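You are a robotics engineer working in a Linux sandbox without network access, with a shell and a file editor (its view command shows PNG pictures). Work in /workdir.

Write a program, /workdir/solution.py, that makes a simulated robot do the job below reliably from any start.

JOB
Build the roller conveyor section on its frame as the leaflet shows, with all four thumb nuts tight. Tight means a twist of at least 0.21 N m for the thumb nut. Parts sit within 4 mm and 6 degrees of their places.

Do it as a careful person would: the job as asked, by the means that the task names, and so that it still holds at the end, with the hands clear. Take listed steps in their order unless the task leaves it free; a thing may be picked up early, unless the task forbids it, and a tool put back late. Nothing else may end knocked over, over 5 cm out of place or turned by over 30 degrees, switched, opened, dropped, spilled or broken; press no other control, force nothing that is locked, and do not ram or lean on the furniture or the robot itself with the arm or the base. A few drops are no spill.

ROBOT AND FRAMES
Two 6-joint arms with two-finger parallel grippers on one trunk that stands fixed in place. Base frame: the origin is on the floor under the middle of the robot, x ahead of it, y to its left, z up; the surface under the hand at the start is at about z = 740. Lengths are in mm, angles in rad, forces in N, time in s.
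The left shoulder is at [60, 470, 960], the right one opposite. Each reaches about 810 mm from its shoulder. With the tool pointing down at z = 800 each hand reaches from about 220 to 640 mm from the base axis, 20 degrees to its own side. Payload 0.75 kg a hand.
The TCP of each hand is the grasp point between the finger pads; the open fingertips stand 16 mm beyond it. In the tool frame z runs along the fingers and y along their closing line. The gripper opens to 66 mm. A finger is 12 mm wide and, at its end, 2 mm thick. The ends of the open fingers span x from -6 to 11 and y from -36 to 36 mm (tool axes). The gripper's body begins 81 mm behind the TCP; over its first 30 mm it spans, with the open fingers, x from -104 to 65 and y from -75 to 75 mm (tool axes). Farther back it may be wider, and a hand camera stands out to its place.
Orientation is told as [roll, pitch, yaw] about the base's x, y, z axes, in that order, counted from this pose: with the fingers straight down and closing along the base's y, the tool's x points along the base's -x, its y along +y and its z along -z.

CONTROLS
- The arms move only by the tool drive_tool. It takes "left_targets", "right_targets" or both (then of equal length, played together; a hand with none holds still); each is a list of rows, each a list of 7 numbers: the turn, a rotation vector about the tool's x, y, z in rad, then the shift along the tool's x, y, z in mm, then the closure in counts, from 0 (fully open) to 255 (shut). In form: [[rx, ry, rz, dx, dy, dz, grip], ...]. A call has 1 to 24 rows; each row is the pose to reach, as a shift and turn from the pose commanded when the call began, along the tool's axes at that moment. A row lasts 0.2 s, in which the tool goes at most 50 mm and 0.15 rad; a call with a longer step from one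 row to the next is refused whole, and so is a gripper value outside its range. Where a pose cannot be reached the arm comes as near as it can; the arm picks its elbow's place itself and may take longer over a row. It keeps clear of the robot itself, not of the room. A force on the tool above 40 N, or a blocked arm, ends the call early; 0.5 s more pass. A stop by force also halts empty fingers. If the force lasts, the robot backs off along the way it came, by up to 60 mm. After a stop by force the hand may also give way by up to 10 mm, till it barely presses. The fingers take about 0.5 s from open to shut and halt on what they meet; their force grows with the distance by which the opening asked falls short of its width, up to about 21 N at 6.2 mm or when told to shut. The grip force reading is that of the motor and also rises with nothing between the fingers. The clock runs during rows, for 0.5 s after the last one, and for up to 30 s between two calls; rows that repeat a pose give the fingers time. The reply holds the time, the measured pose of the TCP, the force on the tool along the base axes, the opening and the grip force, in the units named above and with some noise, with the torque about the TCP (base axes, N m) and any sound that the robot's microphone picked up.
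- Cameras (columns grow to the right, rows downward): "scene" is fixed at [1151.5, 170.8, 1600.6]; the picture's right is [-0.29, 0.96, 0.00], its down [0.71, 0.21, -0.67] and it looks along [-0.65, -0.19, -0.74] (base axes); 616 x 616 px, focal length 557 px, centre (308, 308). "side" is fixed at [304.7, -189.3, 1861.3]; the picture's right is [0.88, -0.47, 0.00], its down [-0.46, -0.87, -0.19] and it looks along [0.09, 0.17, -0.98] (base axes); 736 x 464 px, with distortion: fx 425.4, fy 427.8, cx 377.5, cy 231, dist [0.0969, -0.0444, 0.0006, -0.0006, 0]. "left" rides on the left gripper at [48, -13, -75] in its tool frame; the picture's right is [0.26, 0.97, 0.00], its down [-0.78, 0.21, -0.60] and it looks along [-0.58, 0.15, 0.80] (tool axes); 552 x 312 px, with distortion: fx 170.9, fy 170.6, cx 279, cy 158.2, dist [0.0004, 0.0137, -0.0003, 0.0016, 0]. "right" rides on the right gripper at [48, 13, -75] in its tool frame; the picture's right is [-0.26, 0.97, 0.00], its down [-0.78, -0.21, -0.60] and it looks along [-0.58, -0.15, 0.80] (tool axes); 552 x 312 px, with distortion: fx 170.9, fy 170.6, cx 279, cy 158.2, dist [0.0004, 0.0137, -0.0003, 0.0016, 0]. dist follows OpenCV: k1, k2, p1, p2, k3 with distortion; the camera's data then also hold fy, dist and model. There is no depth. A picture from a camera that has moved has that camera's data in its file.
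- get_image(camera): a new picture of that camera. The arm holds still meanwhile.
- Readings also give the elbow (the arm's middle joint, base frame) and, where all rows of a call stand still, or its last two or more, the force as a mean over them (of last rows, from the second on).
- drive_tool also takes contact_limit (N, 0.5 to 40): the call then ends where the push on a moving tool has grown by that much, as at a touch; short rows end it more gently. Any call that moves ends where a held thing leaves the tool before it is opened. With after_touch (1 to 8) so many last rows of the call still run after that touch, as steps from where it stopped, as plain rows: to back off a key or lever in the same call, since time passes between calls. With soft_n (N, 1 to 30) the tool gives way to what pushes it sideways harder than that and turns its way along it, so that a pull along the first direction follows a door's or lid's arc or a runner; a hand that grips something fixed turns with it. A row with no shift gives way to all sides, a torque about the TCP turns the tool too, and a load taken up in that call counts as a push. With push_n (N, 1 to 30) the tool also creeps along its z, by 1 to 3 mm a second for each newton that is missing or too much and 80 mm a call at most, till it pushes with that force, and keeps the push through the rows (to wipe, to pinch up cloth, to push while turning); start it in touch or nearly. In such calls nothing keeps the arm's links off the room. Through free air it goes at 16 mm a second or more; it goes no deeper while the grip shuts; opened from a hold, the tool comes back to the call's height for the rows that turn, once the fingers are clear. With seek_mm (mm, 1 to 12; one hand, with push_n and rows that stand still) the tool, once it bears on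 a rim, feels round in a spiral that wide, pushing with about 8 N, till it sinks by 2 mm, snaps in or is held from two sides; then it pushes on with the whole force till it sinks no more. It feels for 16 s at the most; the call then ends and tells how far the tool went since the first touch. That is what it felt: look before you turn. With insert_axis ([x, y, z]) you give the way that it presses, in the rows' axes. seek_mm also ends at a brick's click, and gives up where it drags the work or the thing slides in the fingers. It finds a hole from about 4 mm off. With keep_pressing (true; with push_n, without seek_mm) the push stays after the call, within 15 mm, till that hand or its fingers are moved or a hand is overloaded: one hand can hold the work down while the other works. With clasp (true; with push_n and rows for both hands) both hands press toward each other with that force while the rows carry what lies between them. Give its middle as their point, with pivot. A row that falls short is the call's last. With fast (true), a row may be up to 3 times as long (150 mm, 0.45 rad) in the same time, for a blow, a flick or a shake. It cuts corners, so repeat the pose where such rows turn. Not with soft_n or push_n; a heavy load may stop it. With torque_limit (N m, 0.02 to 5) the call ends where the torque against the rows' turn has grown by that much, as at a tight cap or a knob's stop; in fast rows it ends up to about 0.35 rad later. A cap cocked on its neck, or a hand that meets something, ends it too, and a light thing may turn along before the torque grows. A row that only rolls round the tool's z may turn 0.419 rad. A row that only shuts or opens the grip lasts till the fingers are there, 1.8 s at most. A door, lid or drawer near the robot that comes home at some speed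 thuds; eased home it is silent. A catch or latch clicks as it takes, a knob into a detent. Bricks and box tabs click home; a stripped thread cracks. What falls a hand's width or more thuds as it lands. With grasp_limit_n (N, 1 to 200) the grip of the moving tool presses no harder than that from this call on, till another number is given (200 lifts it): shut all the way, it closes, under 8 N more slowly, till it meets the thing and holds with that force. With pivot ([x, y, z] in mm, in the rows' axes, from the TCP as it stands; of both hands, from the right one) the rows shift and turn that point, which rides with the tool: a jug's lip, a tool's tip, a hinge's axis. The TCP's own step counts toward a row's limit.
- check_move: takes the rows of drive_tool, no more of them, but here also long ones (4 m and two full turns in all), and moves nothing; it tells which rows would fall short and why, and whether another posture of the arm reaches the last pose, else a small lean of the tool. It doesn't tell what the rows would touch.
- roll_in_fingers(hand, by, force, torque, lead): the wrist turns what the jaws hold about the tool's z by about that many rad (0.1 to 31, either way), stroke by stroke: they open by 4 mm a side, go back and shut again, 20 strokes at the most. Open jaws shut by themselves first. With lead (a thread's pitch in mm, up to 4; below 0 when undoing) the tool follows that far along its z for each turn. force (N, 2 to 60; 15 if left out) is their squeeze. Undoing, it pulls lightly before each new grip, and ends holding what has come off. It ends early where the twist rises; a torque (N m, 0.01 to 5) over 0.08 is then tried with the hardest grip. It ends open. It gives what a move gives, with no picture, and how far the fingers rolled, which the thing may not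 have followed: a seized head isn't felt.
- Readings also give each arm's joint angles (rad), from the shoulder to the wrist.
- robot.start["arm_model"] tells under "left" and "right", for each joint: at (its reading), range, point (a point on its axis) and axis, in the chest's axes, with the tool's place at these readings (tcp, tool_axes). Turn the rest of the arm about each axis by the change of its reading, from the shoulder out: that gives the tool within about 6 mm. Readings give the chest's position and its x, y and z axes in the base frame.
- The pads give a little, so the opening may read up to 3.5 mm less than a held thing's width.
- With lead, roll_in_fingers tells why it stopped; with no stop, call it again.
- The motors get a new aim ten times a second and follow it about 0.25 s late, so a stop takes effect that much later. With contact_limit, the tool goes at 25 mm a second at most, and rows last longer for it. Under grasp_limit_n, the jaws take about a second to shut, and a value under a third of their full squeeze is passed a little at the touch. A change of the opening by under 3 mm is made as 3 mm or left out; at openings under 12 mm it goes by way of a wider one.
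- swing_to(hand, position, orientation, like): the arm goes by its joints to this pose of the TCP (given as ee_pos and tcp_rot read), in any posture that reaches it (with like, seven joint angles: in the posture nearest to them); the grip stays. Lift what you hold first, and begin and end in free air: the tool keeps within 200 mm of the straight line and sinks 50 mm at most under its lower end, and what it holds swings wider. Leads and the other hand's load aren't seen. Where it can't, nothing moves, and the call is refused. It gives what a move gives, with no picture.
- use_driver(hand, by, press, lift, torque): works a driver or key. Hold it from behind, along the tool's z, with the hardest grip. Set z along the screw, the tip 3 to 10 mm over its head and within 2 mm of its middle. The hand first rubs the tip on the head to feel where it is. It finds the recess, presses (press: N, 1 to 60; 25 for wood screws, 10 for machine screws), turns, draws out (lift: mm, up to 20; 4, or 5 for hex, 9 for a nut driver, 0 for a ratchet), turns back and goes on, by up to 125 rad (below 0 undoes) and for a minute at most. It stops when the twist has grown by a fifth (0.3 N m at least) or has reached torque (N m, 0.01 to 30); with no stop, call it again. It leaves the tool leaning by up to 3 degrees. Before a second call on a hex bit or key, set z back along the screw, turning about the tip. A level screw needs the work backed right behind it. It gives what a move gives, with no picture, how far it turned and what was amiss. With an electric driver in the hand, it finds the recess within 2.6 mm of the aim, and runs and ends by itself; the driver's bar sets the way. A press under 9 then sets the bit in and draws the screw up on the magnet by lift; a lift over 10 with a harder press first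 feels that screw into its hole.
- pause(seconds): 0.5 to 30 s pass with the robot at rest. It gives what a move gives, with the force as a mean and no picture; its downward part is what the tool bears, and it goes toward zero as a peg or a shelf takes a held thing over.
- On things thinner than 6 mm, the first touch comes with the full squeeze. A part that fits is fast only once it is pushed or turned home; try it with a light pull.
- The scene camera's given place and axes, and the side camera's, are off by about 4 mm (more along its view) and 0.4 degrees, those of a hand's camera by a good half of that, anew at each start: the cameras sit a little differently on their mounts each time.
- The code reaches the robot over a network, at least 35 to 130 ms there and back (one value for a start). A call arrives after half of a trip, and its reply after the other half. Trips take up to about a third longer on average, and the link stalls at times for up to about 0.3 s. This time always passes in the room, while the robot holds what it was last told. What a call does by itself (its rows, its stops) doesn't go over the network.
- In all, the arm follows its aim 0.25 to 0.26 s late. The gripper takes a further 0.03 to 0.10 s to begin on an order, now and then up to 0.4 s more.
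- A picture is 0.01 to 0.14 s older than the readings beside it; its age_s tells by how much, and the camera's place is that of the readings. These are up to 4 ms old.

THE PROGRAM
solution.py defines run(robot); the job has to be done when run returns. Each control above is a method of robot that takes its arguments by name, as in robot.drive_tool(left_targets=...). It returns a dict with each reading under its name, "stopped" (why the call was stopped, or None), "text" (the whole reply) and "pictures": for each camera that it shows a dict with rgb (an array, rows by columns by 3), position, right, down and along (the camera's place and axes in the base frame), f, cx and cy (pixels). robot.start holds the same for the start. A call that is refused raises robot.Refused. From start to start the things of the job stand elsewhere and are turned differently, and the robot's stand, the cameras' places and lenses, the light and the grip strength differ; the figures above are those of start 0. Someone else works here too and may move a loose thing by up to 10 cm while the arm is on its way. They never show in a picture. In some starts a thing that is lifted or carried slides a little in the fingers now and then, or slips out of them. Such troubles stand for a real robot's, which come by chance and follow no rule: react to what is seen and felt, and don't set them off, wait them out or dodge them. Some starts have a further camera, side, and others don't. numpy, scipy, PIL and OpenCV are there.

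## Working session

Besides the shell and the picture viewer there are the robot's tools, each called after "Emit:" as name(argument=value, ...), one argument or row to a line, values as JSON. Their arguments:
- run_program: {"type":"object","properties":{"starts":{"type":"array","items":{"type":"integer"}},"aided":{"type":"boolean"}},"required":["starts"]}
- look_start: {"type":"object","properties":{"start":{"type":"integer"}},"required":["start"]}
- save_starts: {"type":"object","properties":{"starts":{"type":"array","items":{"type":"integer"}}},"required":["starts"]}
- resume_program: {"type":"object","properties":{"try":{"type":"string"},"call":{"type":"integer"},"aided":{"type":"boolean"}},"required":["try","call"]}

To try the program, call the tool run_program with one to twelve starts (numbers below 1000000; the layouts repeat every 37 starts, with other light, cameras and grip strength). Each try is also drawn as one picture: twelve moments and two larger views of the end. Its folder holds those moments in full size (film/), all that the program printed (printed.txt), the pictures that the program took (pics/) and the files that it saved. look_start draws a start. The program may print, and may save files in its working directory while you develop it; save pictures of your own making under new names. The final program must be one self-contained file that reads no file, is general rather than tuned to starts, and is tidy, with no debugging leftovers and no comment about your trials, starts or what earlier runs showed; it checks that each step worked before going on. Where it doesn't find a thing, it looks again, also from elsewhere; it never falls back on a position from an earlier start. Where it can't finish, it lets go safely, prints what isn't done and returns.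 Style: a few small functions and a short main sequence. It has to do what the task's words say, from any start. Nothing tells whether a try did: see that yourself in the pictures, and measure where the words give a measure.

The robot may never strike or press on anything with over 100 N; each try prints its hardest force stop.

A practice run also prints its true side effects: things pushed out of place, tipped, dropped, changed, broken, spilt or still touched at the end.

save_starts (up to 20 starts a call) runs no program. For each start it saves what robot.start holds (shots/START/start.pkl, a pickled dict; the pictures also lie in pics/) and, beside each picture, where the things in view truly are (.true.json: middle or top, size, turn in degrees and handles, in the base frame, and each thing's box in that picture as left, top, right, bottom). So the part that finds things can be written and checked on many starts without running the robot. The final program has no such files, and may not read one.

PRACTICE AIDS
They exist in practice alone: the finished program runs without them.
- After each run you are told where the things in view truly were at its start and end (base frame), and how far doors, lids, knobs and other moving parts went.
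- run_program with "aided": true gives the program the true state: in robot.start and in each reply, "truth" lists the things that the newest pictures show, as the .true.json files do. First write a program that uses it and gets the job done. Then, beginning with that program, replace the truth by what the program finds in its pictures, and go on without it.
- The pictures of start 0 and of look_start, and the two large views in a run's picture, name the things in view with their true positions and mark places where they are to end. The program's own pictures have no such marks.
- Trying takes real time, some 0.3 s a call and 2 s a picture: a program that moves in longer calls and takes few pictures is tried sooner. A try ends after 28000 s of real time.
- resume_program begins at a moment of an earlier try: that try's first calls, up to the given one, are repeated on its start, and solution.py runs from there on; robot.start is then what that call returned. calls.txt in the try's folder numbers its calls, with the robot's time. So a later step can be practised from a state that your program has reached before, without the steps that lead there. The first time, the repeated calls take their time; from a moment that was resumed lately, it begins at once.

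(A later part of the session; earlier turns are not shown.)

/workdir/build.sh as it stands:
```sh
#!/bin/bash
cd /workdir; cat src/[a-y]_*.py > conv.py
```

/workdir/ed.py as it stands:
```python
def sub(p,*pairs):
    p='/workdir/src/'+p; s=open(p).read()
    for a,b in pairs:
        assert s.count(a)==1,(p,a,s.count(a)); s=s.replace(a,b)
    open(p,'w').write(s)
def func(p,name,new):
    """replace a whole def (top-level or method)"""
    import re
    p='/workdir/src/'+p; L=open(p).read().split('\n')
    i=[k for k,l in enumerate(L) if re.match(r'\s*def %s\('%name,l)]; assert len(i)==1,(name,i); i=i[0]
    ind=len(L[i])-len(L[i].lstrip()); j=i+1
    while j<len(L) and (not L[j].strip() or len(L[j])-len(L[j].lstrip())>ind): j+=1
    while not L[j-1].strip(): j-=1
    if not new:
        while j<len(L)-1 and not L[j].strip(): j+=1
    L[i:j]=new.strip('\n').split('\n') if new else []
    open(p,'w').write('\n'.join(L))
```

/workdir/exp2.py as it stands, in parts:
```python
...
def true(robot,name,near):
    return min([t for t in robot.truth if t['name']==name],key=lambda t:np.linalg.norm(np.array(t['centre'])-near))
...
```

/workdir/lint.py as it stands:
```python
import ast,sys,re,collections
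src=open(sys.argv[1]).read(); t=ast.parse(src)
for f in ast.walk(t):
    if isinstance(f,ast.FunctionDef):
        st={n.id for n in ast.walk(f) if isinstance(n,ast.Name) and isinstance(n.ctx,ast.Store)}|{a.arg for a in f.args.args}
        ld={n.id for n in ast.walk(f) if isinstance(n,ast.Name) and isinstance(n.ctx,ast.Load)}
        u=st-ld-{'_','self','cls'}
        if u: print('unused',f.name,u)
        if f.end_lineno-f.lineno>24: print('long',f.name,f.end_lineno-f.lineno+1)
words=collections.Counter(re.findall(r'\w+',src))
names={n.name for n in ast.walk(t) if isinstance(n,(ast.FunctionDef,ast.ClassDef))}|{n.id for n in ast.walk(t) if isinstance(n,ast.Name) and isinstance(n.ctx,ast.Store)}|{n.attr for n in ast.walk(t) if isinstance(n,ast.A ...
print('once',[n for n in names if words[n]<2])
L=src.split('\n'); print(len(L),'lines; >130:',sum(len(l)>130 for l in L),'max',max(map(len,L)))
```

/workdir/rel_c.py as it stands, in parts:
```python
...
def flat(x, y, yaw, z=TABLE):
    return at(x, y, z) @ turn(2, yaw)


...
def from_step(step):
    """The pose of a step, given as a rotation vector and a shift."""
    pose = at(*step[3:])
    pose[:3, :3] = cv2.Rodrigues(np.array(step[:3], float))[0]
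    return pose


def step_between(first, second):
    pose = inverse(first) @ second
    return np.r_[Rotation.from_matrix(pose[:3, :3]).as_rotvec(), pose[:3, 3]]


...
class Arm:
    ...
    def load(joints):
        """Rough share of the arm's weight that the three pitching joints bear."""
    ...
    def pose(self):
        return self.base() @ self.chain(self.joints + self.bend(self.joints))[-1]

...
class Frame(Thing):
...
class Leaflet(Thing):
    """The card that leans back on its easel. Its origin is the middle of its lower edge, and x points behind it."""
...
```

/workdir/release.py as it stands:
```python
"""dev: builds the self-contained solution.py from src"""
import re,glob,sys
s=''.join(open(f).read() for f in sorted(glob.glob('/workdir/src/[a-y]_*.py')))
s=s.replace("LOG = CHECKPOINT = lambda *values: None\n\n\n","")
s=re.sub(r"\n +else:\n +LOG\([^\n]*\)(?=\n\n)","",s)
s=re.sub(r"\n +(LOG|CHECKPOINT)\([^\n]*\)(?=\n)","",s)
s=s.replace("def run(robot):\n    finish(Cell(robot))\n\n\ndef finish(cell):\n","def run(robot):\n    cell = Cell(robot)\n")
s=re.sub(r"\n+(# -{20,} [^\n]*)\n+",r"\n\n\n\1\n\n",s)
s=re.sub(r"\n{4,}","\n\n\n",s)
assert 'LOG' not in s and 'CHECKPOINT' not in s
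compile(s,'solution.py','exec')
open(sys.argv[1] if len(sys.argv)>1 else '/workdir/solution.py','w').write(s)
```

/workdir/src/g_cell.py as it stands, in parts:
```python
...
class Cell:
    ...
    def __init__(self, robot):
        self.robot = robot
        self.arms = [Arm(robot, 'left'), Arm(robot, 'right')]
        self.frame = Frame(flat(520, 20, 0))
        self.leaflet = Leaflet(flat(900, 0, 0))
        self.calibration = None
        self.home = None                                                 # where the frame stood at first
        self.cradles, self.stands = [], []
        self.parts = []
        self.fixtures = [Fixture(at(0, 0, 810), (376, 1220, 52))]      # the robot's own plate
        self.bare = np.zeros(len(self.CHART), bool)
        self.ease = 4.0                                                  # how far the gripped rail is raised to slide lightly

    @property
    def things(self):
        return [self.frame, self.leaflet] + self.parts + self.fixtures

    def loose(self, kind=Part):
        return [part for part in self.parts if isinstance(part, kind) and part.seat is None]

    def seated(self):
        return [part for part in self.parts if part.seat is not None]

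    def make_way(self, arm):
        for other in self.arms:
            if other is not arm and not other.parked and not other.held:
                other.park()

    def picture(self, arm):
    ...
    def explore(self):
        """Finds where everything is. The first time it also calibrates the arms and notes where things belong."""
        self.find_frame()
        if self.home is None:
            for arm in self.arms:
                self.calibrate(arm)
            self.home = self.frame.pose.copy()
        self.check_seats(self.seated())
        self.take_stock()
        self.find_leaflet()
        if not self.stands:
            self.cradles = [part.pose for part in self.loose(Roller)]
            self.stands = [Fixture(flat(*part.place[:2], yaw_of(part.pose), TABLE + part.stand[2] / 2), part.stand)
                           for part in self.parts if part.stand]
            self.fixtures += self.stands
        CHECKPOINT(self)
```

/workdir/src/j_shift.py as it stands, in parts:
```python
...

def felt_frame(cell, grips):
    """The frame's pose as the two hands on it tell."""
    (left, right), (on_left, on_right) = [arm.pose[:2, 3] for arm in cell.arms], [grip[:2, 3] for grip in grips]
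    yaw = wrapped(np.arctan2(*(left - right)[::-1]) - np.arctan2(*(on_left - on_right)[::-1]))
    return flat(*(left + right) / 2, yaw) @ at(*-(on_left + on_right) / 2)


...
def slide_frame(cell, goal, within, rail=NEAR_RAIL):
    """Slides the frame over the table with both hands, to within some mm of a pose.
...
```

```bash
cd /workdir && ls runs/071_start150/ | head -40; tail -25 runs/071_start150/log.txt | cut -c1-140; grep -n 'LOG\|CHECKPOINT' src/j_shift.py src/l_job.py src/m_main.py; cat hooks.py | head -80
```

```text
calls.txt
film
film.png
forces.txt
log.txt
o0004.jpg
o0006.jpg
o0008.jpg
o0011.jpg
o0014.jpg
o0017.jpg
o0020.jpg
o0023.jpg
o0025.jpg
o0029.jpg
o0032.jpg
o0035.jpg
o0038.jpg
o0041.jpg
o0043.jpg
o0045.jpg
o0047.jpg
o0049.jpg
o0052.jpg
o0054.jpg
o0056.jpg
o0058.jpg
o0060.jpg
o0064.jpg
o0067.jpg
o0083.jpg
o0086.jpg
o0101.jpg
o0104.jpg
o0121.jpg
o0126.jpg
o0146.jpg
o0149.jpg
o0152.jpg
o0175.jpg
882 stroke 4.18 0.02 29.00 [-0.4  0.5  4.9]
887 stroke 3.06 0.00 28.30 [ 0.  -0.4  5.4]
893 stroke 1.95 0.01 28.50 [-0.7  0.4  0.5]
900 stroke 0.84 0.04 29.00 [-0.   0.3  1. ]
906 stroke 0.20 0.02 28.30 [-1.2  1.   1.6]
925 tighten 0.00 0.00 0.02 -0.04 -0.02 0.00 0.06 0.15 0.19 0.26 0.32 0.39 0.36 | 0.02 -1.34 28.30 [1.9 0.6] 0.36
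931 seated thumb nut 0.94 [-0.1 -0.2 -0.   0.3  0.1  0.5] [383.3  -1.3]
948 slide [550.4 -55.9] [ 0.   0.  -0.4  7.2 -2.4  0. ] (33.10 32.90)
949 slide [550.4 -55.9] [ 0.   0.  -0.4  3.7 -1.3  0. ] (33.10 32.90)
950 slide [550.4 -55.9] [ 0.   0.  -0.2  1.1 -0.1  0. ] (33.10 32.90)
951 slide [550.4 -55.9] [ 0.   0.  -0.2  1.1 -0.   0. ] (33.10 32.90)
965 seated guide bar 1.00 [-0.6 -0.1  0.1  0.6 -0.   0.5] [548.4 -54.5]
965 seated thumb nut 0.68 [-0.   0.2  0.   0.3  0.6 -0.5] [548.4 -54.5]
965 seated thumb nut 0.78 [ 0.5  0.1  0.   0.3 -0.7  0.1] [548.4 -54.5]
965 seated thumb nut 0.94 [ 0.   0.  -0.   0.3 -0.1  0.6] [548.4 -54.5]
965 seated guide bar 0.93 [-0.2  0.   0.1  0.4 -0.7 -0.1] [548.4 -54.5]
965 seated brake roller 0.45 [ 0.   0.   0.   0.   0.5 -0.5] [548.4 -54.5]
965 seated end stop 0.74 [-0.1  0.  -0.1  0.5  0.4 -0.2] [548.4 -54.5]
965 seated brake roller 0.78 [ 0.   0.2 -0.3 -0.4 -0.4 -0.6] [548.4 -54.5]
965 seated steel roller 0.95 [-0.   0.6 -0.1 -0.2  0.1 -0.7] [548.4 -54.5]
965 seated steel roller 1.00 [-0.   0.3 -0.4 -1.1 -0.5 -0.9] [548.4 -54.5]
965 seated steel roller 0.00 [ 0.  0.  0.  0.  0. -0.] [548.4 -54.5]
965 seated steel roller 0.93 [-0.   0.3 -0.2 -0.8 -0.4 -0.9] [548.4 -54.5]
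965 seated thumb nut 0.88 [-0.  -0.2 -0.   0.2  0.3  0.5] [548.4 -54.5]
967 seated steel roller 1.00 [ 0.   0.2 -0.1 -0.3 -0.1 -0.5] [548.5 -54.2]
src/j_shift.py:80:        LOG('slide', goal[:2, 3], miss, [arm.width for arm in cell.arms])
src/l_job.py:126:    LOG('FIT', part.name, seat[:2, 3], arm.name, '%.1f' % cost, np.degrees(np.arcsin(grip[2, 0])), grip[:3, 3])
src/l_job.py:146:        CHECKPOINT(cell)
src/m_main.py:43:        LOG('TROUBLE', trouble)
"""dev hooks"""
import conv, pickle, time, numpy as np, cv2, os, sys
from conv import *
np.set_printoptions(precision=2,suppress=True,linewidth=170)
class Spy:
    def __init__(s,robot): s.r=robot; s.start=robot.start; s.Refused=robot.Refused; s.n=0; s.F=[]; s.last=robot.start; s.log=print; s.watch(robot.start.get('truth') or [])
    def hands(s): return [(s.last[h+'_gripper_width'],np.array(s.last[h+'_ee_pos'])) for h in ('left','right')]
    def watch(s,truth):
        s.truth=truth; known=s.__dict__.setdefault('known',{})
        for t in truth:
            c=np.array(t['centre'],float); L=known.setdefault(t['name'],[])
            if not any(np.linalg.norm(c-o)<2.5 for o in L):
                L.append(c)
                if s.n>0 and not (any(w<40 and np.linalg.norm(c-p)<75 for w,p in s.hands()) or 'leaflet' in t['name'] and len(L)==1 or min(w for w,p in s.hands())>30 and max(w for w,p in s.hands())<45): s.log('TRUTH',t['name'],c.round(0),t.get('yaw'),t.get('tilt'))
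    def __getattr__(s,k):
        f=getattr(s.r,k)
        def g(**kw):
            s.__dict__.get("before",int)(); s.n+=1; r=f(**kw); s.last={**s.last,**r}
            if k=='drive_tool':
                for h in('left','right'):
                    if h+'_targets' in kw: s.F.append((r[h+'_joint angles'][3],np.linalg.norm(r[h+'_wrist_force'])))
            if k!='get_image':
                ff=s.__dict__.get('ff') or open('forces.txt','w'); s.ff=ff
                for h in('left','right'):
                    if h+'_targets' in kw or kw.get('hand')==h: print(s.n,k[:5],h[0],len(kw.get(h+'_targets',[])),'p',np.round(r[h+'_ee_pos']),'F',np.round(r[h+'_wrist_force']),'M',np.round(r[h+'_moment'],1),'w',r[h+'_gripper_width'],'q',np.delete(r[h+'_joint angles'],2).round(2),file=ff,flush=True)
            if r.get('truth'): s.watch(r['truth'])
            if r.get('stopped'): s.log('STOP',k,r['stopped'][:90])
            for l in r['text'].split('\n'):
                if 'sound' in l.lower() or 'hear' in l.lower(): s.log('SOUND',l[:150])
            return r
        return g
def overlay(v,things,k=2):
    im=cv2.resize((v.rgb*(.6+.4*v.usable[...,None])+(1-v.usable[...,None])*[0,25,0]).clip(0,255).astype(np.uint8)[:,:,::-1],None,fx=k,fy=k,interpolation=cv2.INTER_CUBIC)
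    for t in things:
        if not hasattr(t,'edges'): continue
        T=inverse(v.pose)@t.pose; E=t.edges_in(v,things)(T)
        if len(E):
            uv,n,ok=v.outline(T,E)
            for u in uv[ok]: cv2.circle(im,tuple(((u+.5)*k*16-8).astype(int)),14,(255,0,255) if isinstance(t,Frame) else (0,255,0),-1,cv2.LINE_AA,4)
    return im
def dump(cell,name):
    r=cell.robot; cell.robot=None
    for a in cell.arms: a.robot=None
    pickle.dump((cell,r.n),open(name,'wb')); cell.robot=r
    for a in cell.arms: a.robot=r
def restore(robot,path):
    cell,n=pickle.load(open(path,'rb')); cell.robot=robot; robot.n=n
    for a in cell.arms: a.robot=robot
    return cell
class Film:
    """keeps an overlay of each picture, drawn just before the next robot call"""
    def __init__(s,robot):
        s.ims=[]; s.v=None; orig=Cell.picture; ff=Cell.fit_frame
        def pic(c,arm):
            s.flush(); s.cell=c; s.v=orig(c,arm); s.n=robot.n; s.seen=None; return s.v
        def fit(c,v,*a):
            r=ff(c,v,*a); s.seen=r; return r
        Cell.picture=pic; Cell.fit_frame=fit; robot.before=s.flush
    def flush(s):
        if s.v is None: return
        c=s.cell; F=Frame(s.v.pose@s.seen[0] if s.seen else c.frame.pose)
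        c.carry_along(); im=overlay(s.v,[F]+c.parts+s.v.hands,1.45); cv2.putText(im,'%d'%s.n+(' %.2f/%d'%s.seen[2:] if s.seen else ''),(5,20),0,.6,(255,255,255),2); s.v=None
        cv2.imwrite('o%04d.jpg'%s.n,im)

def forces(robot):
    F=np.array(robot.F); print('force by elbow',[(lo,round(F[m,1].max())) for lo,hi in zip((0,.5,.6,.7,.8,1,1.5),(.5,.6,.7,.8,1,1.5,4)) if (m:=(F[:,0]>=lo)&(F[:,0]<hi)).any()])
def patch(cell):
    c=cell.calibration; c.sightings=[(a,j,s@at(z=-2),r,e) for a,j,s,r,e in c.sightings]
    for _ in range(3): c.improve()
    cell.frame.pose=flat(*c.places[-1])
def brief(r):
    keep=[l for l in r['text'].split('\n') if not any(k in l for k in ('left_','chest','_elbow','joint angles','tcp_rot','ee_pos'))]
    return ' | '.join(keep)
```

View /workdir/runs/070_start105/film.png

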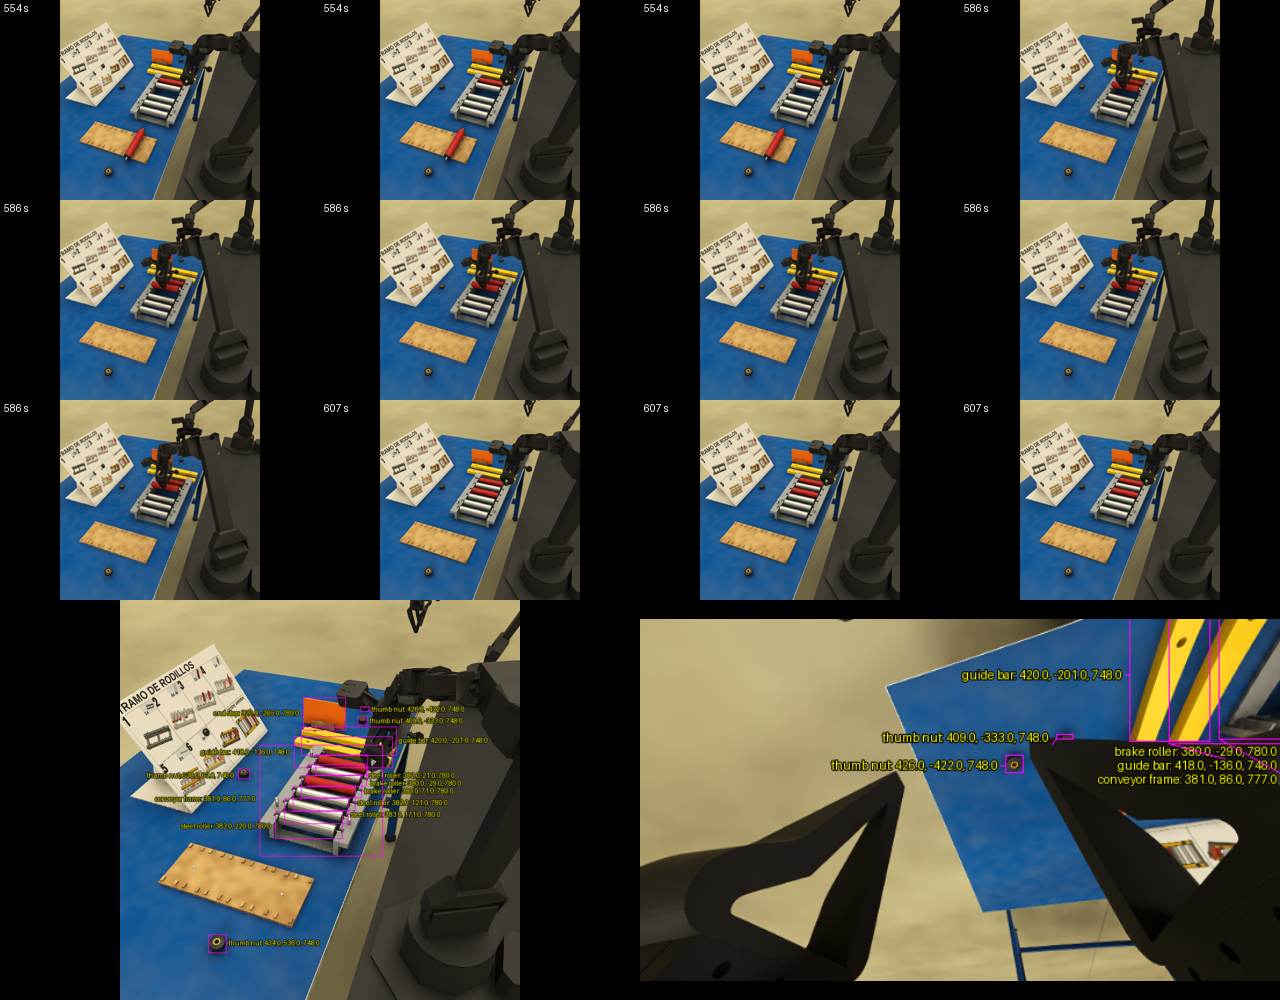

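```bash
cd /workdir && ls runs/071_start150 | grep -v '^o0\|pkl'; ls runs/071_start150/film; ls shots | head -3; python3 - <<'P'
import json,glob
f=sorted(glob.glob('/workdir/shots/*/pics/*scene.true.json'))[0]
d=json.load(open(f)); print(f); print(json.dumps(d)[:1800])
P
```

```text
calls.txt
film
film.png
forces.txt
log.txt
pics
printed.txt
solution.py
00_0s.png
01_54s.png
02_97s.png
03_162s.png
04_261s.png
05_369s.png
06_575s.png
07_749s.png
08_924s.png
09_1140s.png
10_1334s.png
11_1622s.png
0
1
10
/workdir/shots/0/pics/000_scene.true.json
{"time_s": 0.0, "things": [{"name": "steel roller", "centre": [343.0, 345.0, 761.0], "size": [30.0, 30.0, 162.0], "yaw": 0.0, "tilt": 90, "foot_top_z": [744.0, 777.0], "box": [463, 312, 547, 341]}, {"name": "steel roller", "centre": [451.0, 345.0, 761.0], "size": [30.0, 30.0, 162.0], "yaw": 180.0, "tilt": 90, "foot_top_z": [744.0, 778.0], "box": [457, 353, 547, 385]}, {"name": "steel roller", "centre": [499.0, 345.0, 761.0], "size": [30.0, 30.0, 162.0], "yaw": 0.0, "tilt": 90, "foot_top_z": [744.0, 777.0], "box": [454, 373, 547, 406]}, {"name": "brake roller", "centre": [395.0, 345.0, 761.0], "size": [30.0, 30.0, 162.0], "yaw": 0.0, "tilt": 90, "foot_top_z": [744.0, 777.0], "box": [460, 331, 547, 362]}, {"name": "steel roller", "centre": [603.0, 345.0, 761.0], "size": [30.0, 30.0, 162.0], "yaw": 0.0, "tilt": 90, "foot_top_z": [744.0, 777.0], "box": [448, 420, 546, 457]}, {"name": "brake roller", "centre": [551.0, 345.0, 761.0], "size": [30.0, 30.0, 162.0], "yaw": 0.0, "tilt": 90, "foot_top_z": [744.0, 777.0], "box": [451, 395, 546, 431]}, {"name": "end stop", "centre": [520.0, -315.0, 789.0], "size": [6.0, 141.0, 88.0], "yaw": -90.0, "tilt": 0, "foot_top_z": [745.0, 833.0], "box": [139, 272, 182, 350]}, {"name": "guide bar", "centre":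 [720.0, -232.0, 748.0], "size": [300.0, 30.0, 16.0], "yaw": 3.0, "tilt": 0, "foot_top_z": [740.0, 756.0], "box": [109, 347, 197, 499]}, {"name": "guide bar", "centre": [557.0, -414.0, 748.0], "size": [300.0, 30.0, 16.0], "yaw": -177.0, "tilt": 0, "foot_top_z": [740.0, 756.0], "box": [67, 273, 152, 390]}, {"name": "thumb nut", "centre": [339.0, 141.0, 748.0], "size": [30.0, 30.0, 17.0], "yaw": 167.0, "tilt": 0, "foot_top_z": [740.0, 757.0], "box": [395, 301, 410, 314]}, {"name": "thumb nut", "centre": [344.0, -85.0, 748.0], "size": [30.0, 3
```

```bash
cd /workdir && python3 - <<'P'
import pickle,glob,re,numpy as np,conv
np.set_printoptions(precision=1,suppress=True)
true={144:(-2,0),146:(-1.5,-1),147:(-.6,-.5),148:(.2,.3),149:(-.2,1.5),150:(.3,3.2),151:(.6,1.7),152:(-.7,1.2),153:(-.3,.5),154:(-1.5,-2.2),155:(-1.7,.3),156:(-.8,1.2)}
for s,t in true.items():
    d=f'runs/071_start{s}'
    f=max(glob.glob(d+'/s*.pkl'),key=lambda f:int(re.findall(r's(\d+)\.pkl',f)[0]))
    c,n=pickle.load(open(f,'rb'))
    last=[l for l in open(d+'/log.txt') if 'seated' in l][-1]
    fin=np.array(last.split('[')[-1].strip(' ]\n').split(),float)
    sl=[l for l in open(d+'/log.txt') if ' slide ' in l][-1]
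    k=[i for i,sp in enumerate(c.calibration.spreads)]
    print(s,'true',np.array(t),'by home',fin-c.home[:2,3],'by places0',fin-c.calibration.places[0,:2],'epochs',len(k),'felt',re.findall(r'\[([^\]]*)\]',sl)[1].split()[2:5], [e for *_,e in c.calibration.sightings][:16])
P
```

```text
144 true [-2  0] by home [-1.9  0.2] by places0 [-2.3  0.5] epochs 30 felt ['0.', '0.9', '0.3'] [0, 0, 0, 0, 0, 0, 0, 0, 0, 0, 0, 0, 0, 1, 1, 1]
146 true [-1.5 -1. ] by home [-1.9 -1. ] by places0 [-1.6 -1.1] epochs 32 felt ['0.1', '0.9', '-0.'] [0, 0, 0, 0, 0, 0, 0, 0, 0, 0, 0, 0, 0, 1, 1, 1]
147 true [-0.6 -0.5] by home [-1.1  0.9] by places0 [-1.1 -0.1] epochs 32 felt ['-0.', '0.3', '-0.1'] [0, 0, 0, 0, 0, 0, 0, 0, 0, 0, 0, 0, 0, 1, 1, 1]
148 true [0.2 0.3] by home [-1.  -0.7] by places0 [0.7 0. ] epochs 28 felt ['0.', '0.7', '-0.4'] [0, 0, 0, 0, 0, 0, 0, 0, 0, 0, 0, 0, 0, 1, 1, 1]
149 true [-0.2  1.5] by home [-1.8  0.2] by places0 [-0.6  1.4] epochs 32 felt ['0.1', '1.1', '-0.5'] [0, 0, 0, 0, 0, 0, 0, 0, 0, 0, 0, 0, 0, 1, 1, 1]
150 true [0.3 3.2] by home [-1.9  1.7] by places0 [-0.  3.] epochs 34 felt ['-0.2', '1.1', '-0.'] [0, 0, 0, 0, 0, 0, 0, 0, 0, 0, 0, 0, 0, 1, 1, 1]
151 true [0.6 1.7] by home [0.2 0.1] by places0 [0.6 1.1] epochs 30 felt ['0.3', '-0.5', '-0.9'] [0, 0, 0, 0, 0, 0, 0, 0, 0, 0, 0, 0, 0, 1, 1, 1]
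152 true [-0.7  1.2] by home [-0.5  0.1] by places0 [-1.   0.7] epochs 33 felt ['0.', '0.2', '0.1'] [0, 0, 0, 0, 0, 0, 0, 0, 0, 0, 0, 0, 0, 1, 1, 1]
153 true [-0.3  0.5] by home [-0.7 -0.7] by places0 [-0.3 -0.1] epochs 34 felt ['0.3', '0.3', '-1.'] [0, 0, 0, 0, 0, 0, 0, 0, 0, 0, 0, 0, 0, 1, 1, 1]
154 true [-1.5 -2.2] by home [-1.8 -1.6] by places0 [-1.7 -2.1] epochs 35 felt ['-0.', '1.', '0.3'] [0, 0, 0, 0, 0, 0, 0, 0, 0, 0, 0, 0, 0, 1, 1, 1]
155 true [-1.7  0.3] by home [-1.3  0.4] by places0 [-1.4  0.8] epochs 30 felt ['0.', '0.8', '-0.1'] [0, 0, 0, 0, 0, 0, 0, 0, 0, 0, 0, 0, 0, 1, 1, 1]
156 true [-0.8  1.2] by home [-0.6  1.1] by places0 [-0.6  1.7] epochs 34 felt ['0.2', '0.1', '0.2'] [0, 0, 0, 0, 0, 0, 0, 0, 0, 0, 0, 0, 0, 1, 1, 1]
```

```bash
cd /workdir && grep -n 'home\b' src/*.py | grep -v 'turn_home\|went home' && python3 - <<'P'
from ed import *
sub('g_cell.py',
("""        self.frame = Frame(flat(520, 20, 0))
        self.leaflet = Leaflet(flat(900, 0, 0))
""","""        self.frame = Frame(flat(520, 20, 0))                             # till it is found: where to look first
        self.leaflet = Leaflet(flat(900, 0, 0))                          # till it is found: out of the way
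"""),
("""        self.home = None                                                 # where the frame stood at first
""","""        self.home_index = None                                           # which of the frame's places was its first
"""),
("""    @property
    def things(self):
""","""    @property
    def home(self):
        \"\"\"Where the frame stood at first, as all sightings so far tell; None till the arms are calibrated.\"\"\"
        return None if self.home_index is None else flat(*self.calibration.places[self.home_index])

    @property
    def things(self):
"""),
("""            self.home = self.frame.pose.copy()
""","""            self.home_index = len(self.calibration.places) - 1
"""))
P
sed -n 138,160p src/l_job.py; cat src/m_main.py
```

```text
src/g_cell.py:17:        self.home = None                                                 # where the frame stood at first
src/g_cell.py:164:            below = self.home[:3, 3] + [x + shift[0], y * k + shift[1], 0]
src/g_cell.py:187:        poses = poses_around(self.home @ at(190), steps(100, 10), steps(250, 10), steps(0.4, 0.04))
src/g_cell.py:230:        if self.home is None:
src/g_cell.py:233:            self.home = self.frame.pose.copy()
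src/l_job.py:47:        if (due or nut.place[0] < cell.home[0, 3] + RAIL_OUTSIDE + 20) and not nut_is_ready(cell, nut, arm):
src/l_job.py:153:    return cell.home is not None and bool(np.linalg.norm(cell.frame.place - cell.home[:3, 3]) > 20)
src/l_job.py:158:        slide_frame(cell, cell.home, 1)
    return [step for step in STEPS if not occupant(cell, step[2]) or occupant(cell, step[2]).needs_turning]


def build(cell):
    while left_to_do(cell):
        kind, _, seat, halfway = left_to_do(cell)[0]
        ready_nuts(cell, kind is Nut)
        fit_part(cell, kind, seat, halfway)
        CHECKPOINT(cell)
    put_frame_back(cell)
    if not cell.check_seats(cell.parts):
        raise Trouble('a part has left its place')


def frame_is_away(cell):
    return cell.home is not None and bool(np.linalg.norm(cell.frame.place - cell.home[:3, 3]) > 20)


def put_frame_back(cell):
    if frame_is_away(cell):
        slide_frame(cell, cell.home, 1)


def give_back(cell, arm):
    """Takes the held part back to where it came from."""
    pose, seat, _ = arm.held.origin
    if seat is None:
        put_down(cell, arm, pose)
    else:
        put_in_frame(cell, arm, seat)
        leave_in_frame(cell, arm)


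def lower_back(cell, arm):
    """For a part that sits too badly to be placed: the hand returns to where it took it and lowers it gently."""
    _, arm.held.seat, tool = arm.held.origin
    carry(cell, arm, arm.raised(tool, tool[2, 3] + 50))
    arm.move(tool, stride=5, learn=False)
    let_go(arm, arm.held.size[1] + PLAYS[1])


def free_hands(cell):
    """Puts back or lets go of whatever the hands hold, and moves them out of the way."""
    for arm in cell.arms:
        part = arm.held
        if part and part.seat is None:
            if not holds(arm, part.size[1]):
                part.seat = part.bound_for
            elif not attempt(cell, lambda _: give_back(cell, arm)) and arm.held:
                lower_back(cell, arm)
        if arm.held or arm.opening == 0:
            let_go(arm, min(arm.width + 12, OPEN))
    for arm in cell.arms:
        arm.park()


def attempt(cell, *actions):
    """Does one thing after another. Tells whether all went well."""
    try:
        for action in actions:
            action(cell)
    except (Trouble, cell.robot.Refused) as trouble:
        print('Setback:', trouble)
        LOG('TROUBLE', trouble)
        return False
    return True


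def run(robot):
    finish(Cell(robot))


def finish(cell):
    setbacks = collections.Counter()
    while not attempt(cell, free_hands, Cell.explore, build, free_hands):
        setbacks[len(left_to_do(cell))] += 1
        if max(setbacks.values()) == 5:
            attempt(cell, free_hands, put_frame_back)
            attempt(cell, free_hands)
            undone = [f'{kind.name} to {place}' for kind, place, _, _ in left_to_do(cell)]
            print('Not done:', '; '.join(undone + ['frame to where it stood'] * frame_is_away(cell)))
            return
```

```bash
cd /workdir && python3 - <<'P'
from ed import *
sub('l_job.py',
("""def frame_is_away(cell):
    return cell.home is not None and bool(np.linalg.norm(cell.frame.place - cell.home[:3, 3]) > 20)


def put_frame_back(cell):
    if frame_is_away(cell):
        slide_frame(cell, cell.home, 1)
""","""def frame_is_away(cell, by):
    return cell.home is not None and bool(gap(cell.frame.pose, cell.home) > by)


def put_frame_back(cell):
    \"\"\"Slides the frame back to where it stood, and once more if it then shows to be a little off.\"\"\"
    for _ in range(2):
        if frame_is_away(cell, 2):
            slide_frame(cell, cell.home, 1)
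"""))
sub('j_shift.py',
("""def felt_frame(""",'''def gap(pose, goal):
    """How far the frame's corners are, roughly, from where they would be at a goal."""
    return np.linalg.norm(step_between(pose, goal) * [0, 0, 200, 1, 1, 0])


def felt_frame('''))
sub('m_main.py',
("""            print('Not done:', '; '.join(undone + ['frame to where it stood'] * frame_is_away(cell)))
""","""            undone += ['frame to where it stood'] * frame_is_away(cell, 10)
            print('Not done:', '; '.join(undone) or 'the last look at the work')
"""))
P
sed -n 70,95p src/j_shift.py
```

```text
            raise Trouble('the fingers missed the rail')
    return [inverse(cell.frame.pose) @ arm.pose for arm in cell.arms]


def slide_frame(cell, goal, within, rail=NEAR_RAIL):
    """Slides the frame over the table with both hands, to within some mm of a pose.

    If the near rail is too close to the robot to be gripped, the frame is first drawn off by the far one.
    """
    if rail == NEAR_RAIL and min((cell.frame.pose @ rail_grip(arm, rail))[0, 3] for arm in cell.arms) < 270:
        slide_frame(cell, flat(410, cell.frame.place[1], 0), 6, FAR_RAIL)
    grips, aim = take_frame(cell, rail), at(z=cell.ease) @ goal
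    for _ in range(4):
        move_both(cell, grips, aim, 3)
        miss = step_between(cell.frame.pose, goal)
        LOG('slide', goal[:2, 3], miss, [arm.width for arm in cell.arms])
        if np.linalg.norm(miss * [0, 0, 200, 1, 1, 0]) < within:
            break
        aim = aim @ from_step(0.6 * miss)
    move_both(cell, grips, cell.frame.pose)
    for arm in cell.arms:
        let_go(arm, OPEN)
    cell.sight_frame(cell.arms[0], 12)
```

```bash
cd /workdir && python3 - <<'P'
from ed import *
sub('j_shift.py',
("""        miss = step_between(cell.frame.pose, goal)
        LOG('slide', goal[:2, 3], miss, [arm.width for arm in cell.arms])
        if np.linalg.norm(miss * [0, 0, 200, 1, 1, 0]) < within:
            break
        aim = aim @ from_step(0.6 * miss)
""","""        LOG('slide', goal[:2, 3], step_between(cell.frame.pose, goal), [arm.width for arm in cell.arms])
        if gap(cell.frame.pose, goal) < within:
            break
        aim = aim @ from_step(0.6 * step_between(cell.frame.pose, goal))
"""))
P
./build.sh && python3 release.py rel_d.py && python3 lint.py rel_d.py; awk 'length>130' rel_d.py; head -3 exp1.py; cat solution.py
```

```text
long frame_shape 26
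unused is_table {'g'}
unused is_pin {'g'}
unused is_brass {'g'}
long fit 26
unused marks {'eye'}
unused edges {'eye'}
unused marks {'eye'}
once ['run']
1988 lines; >130: 0 max 130
from hooks import *
RESUME=None; STOP=False
ONE=False
import sys
sys.path.insert(0,'/workdir')
from exp1 import run
```

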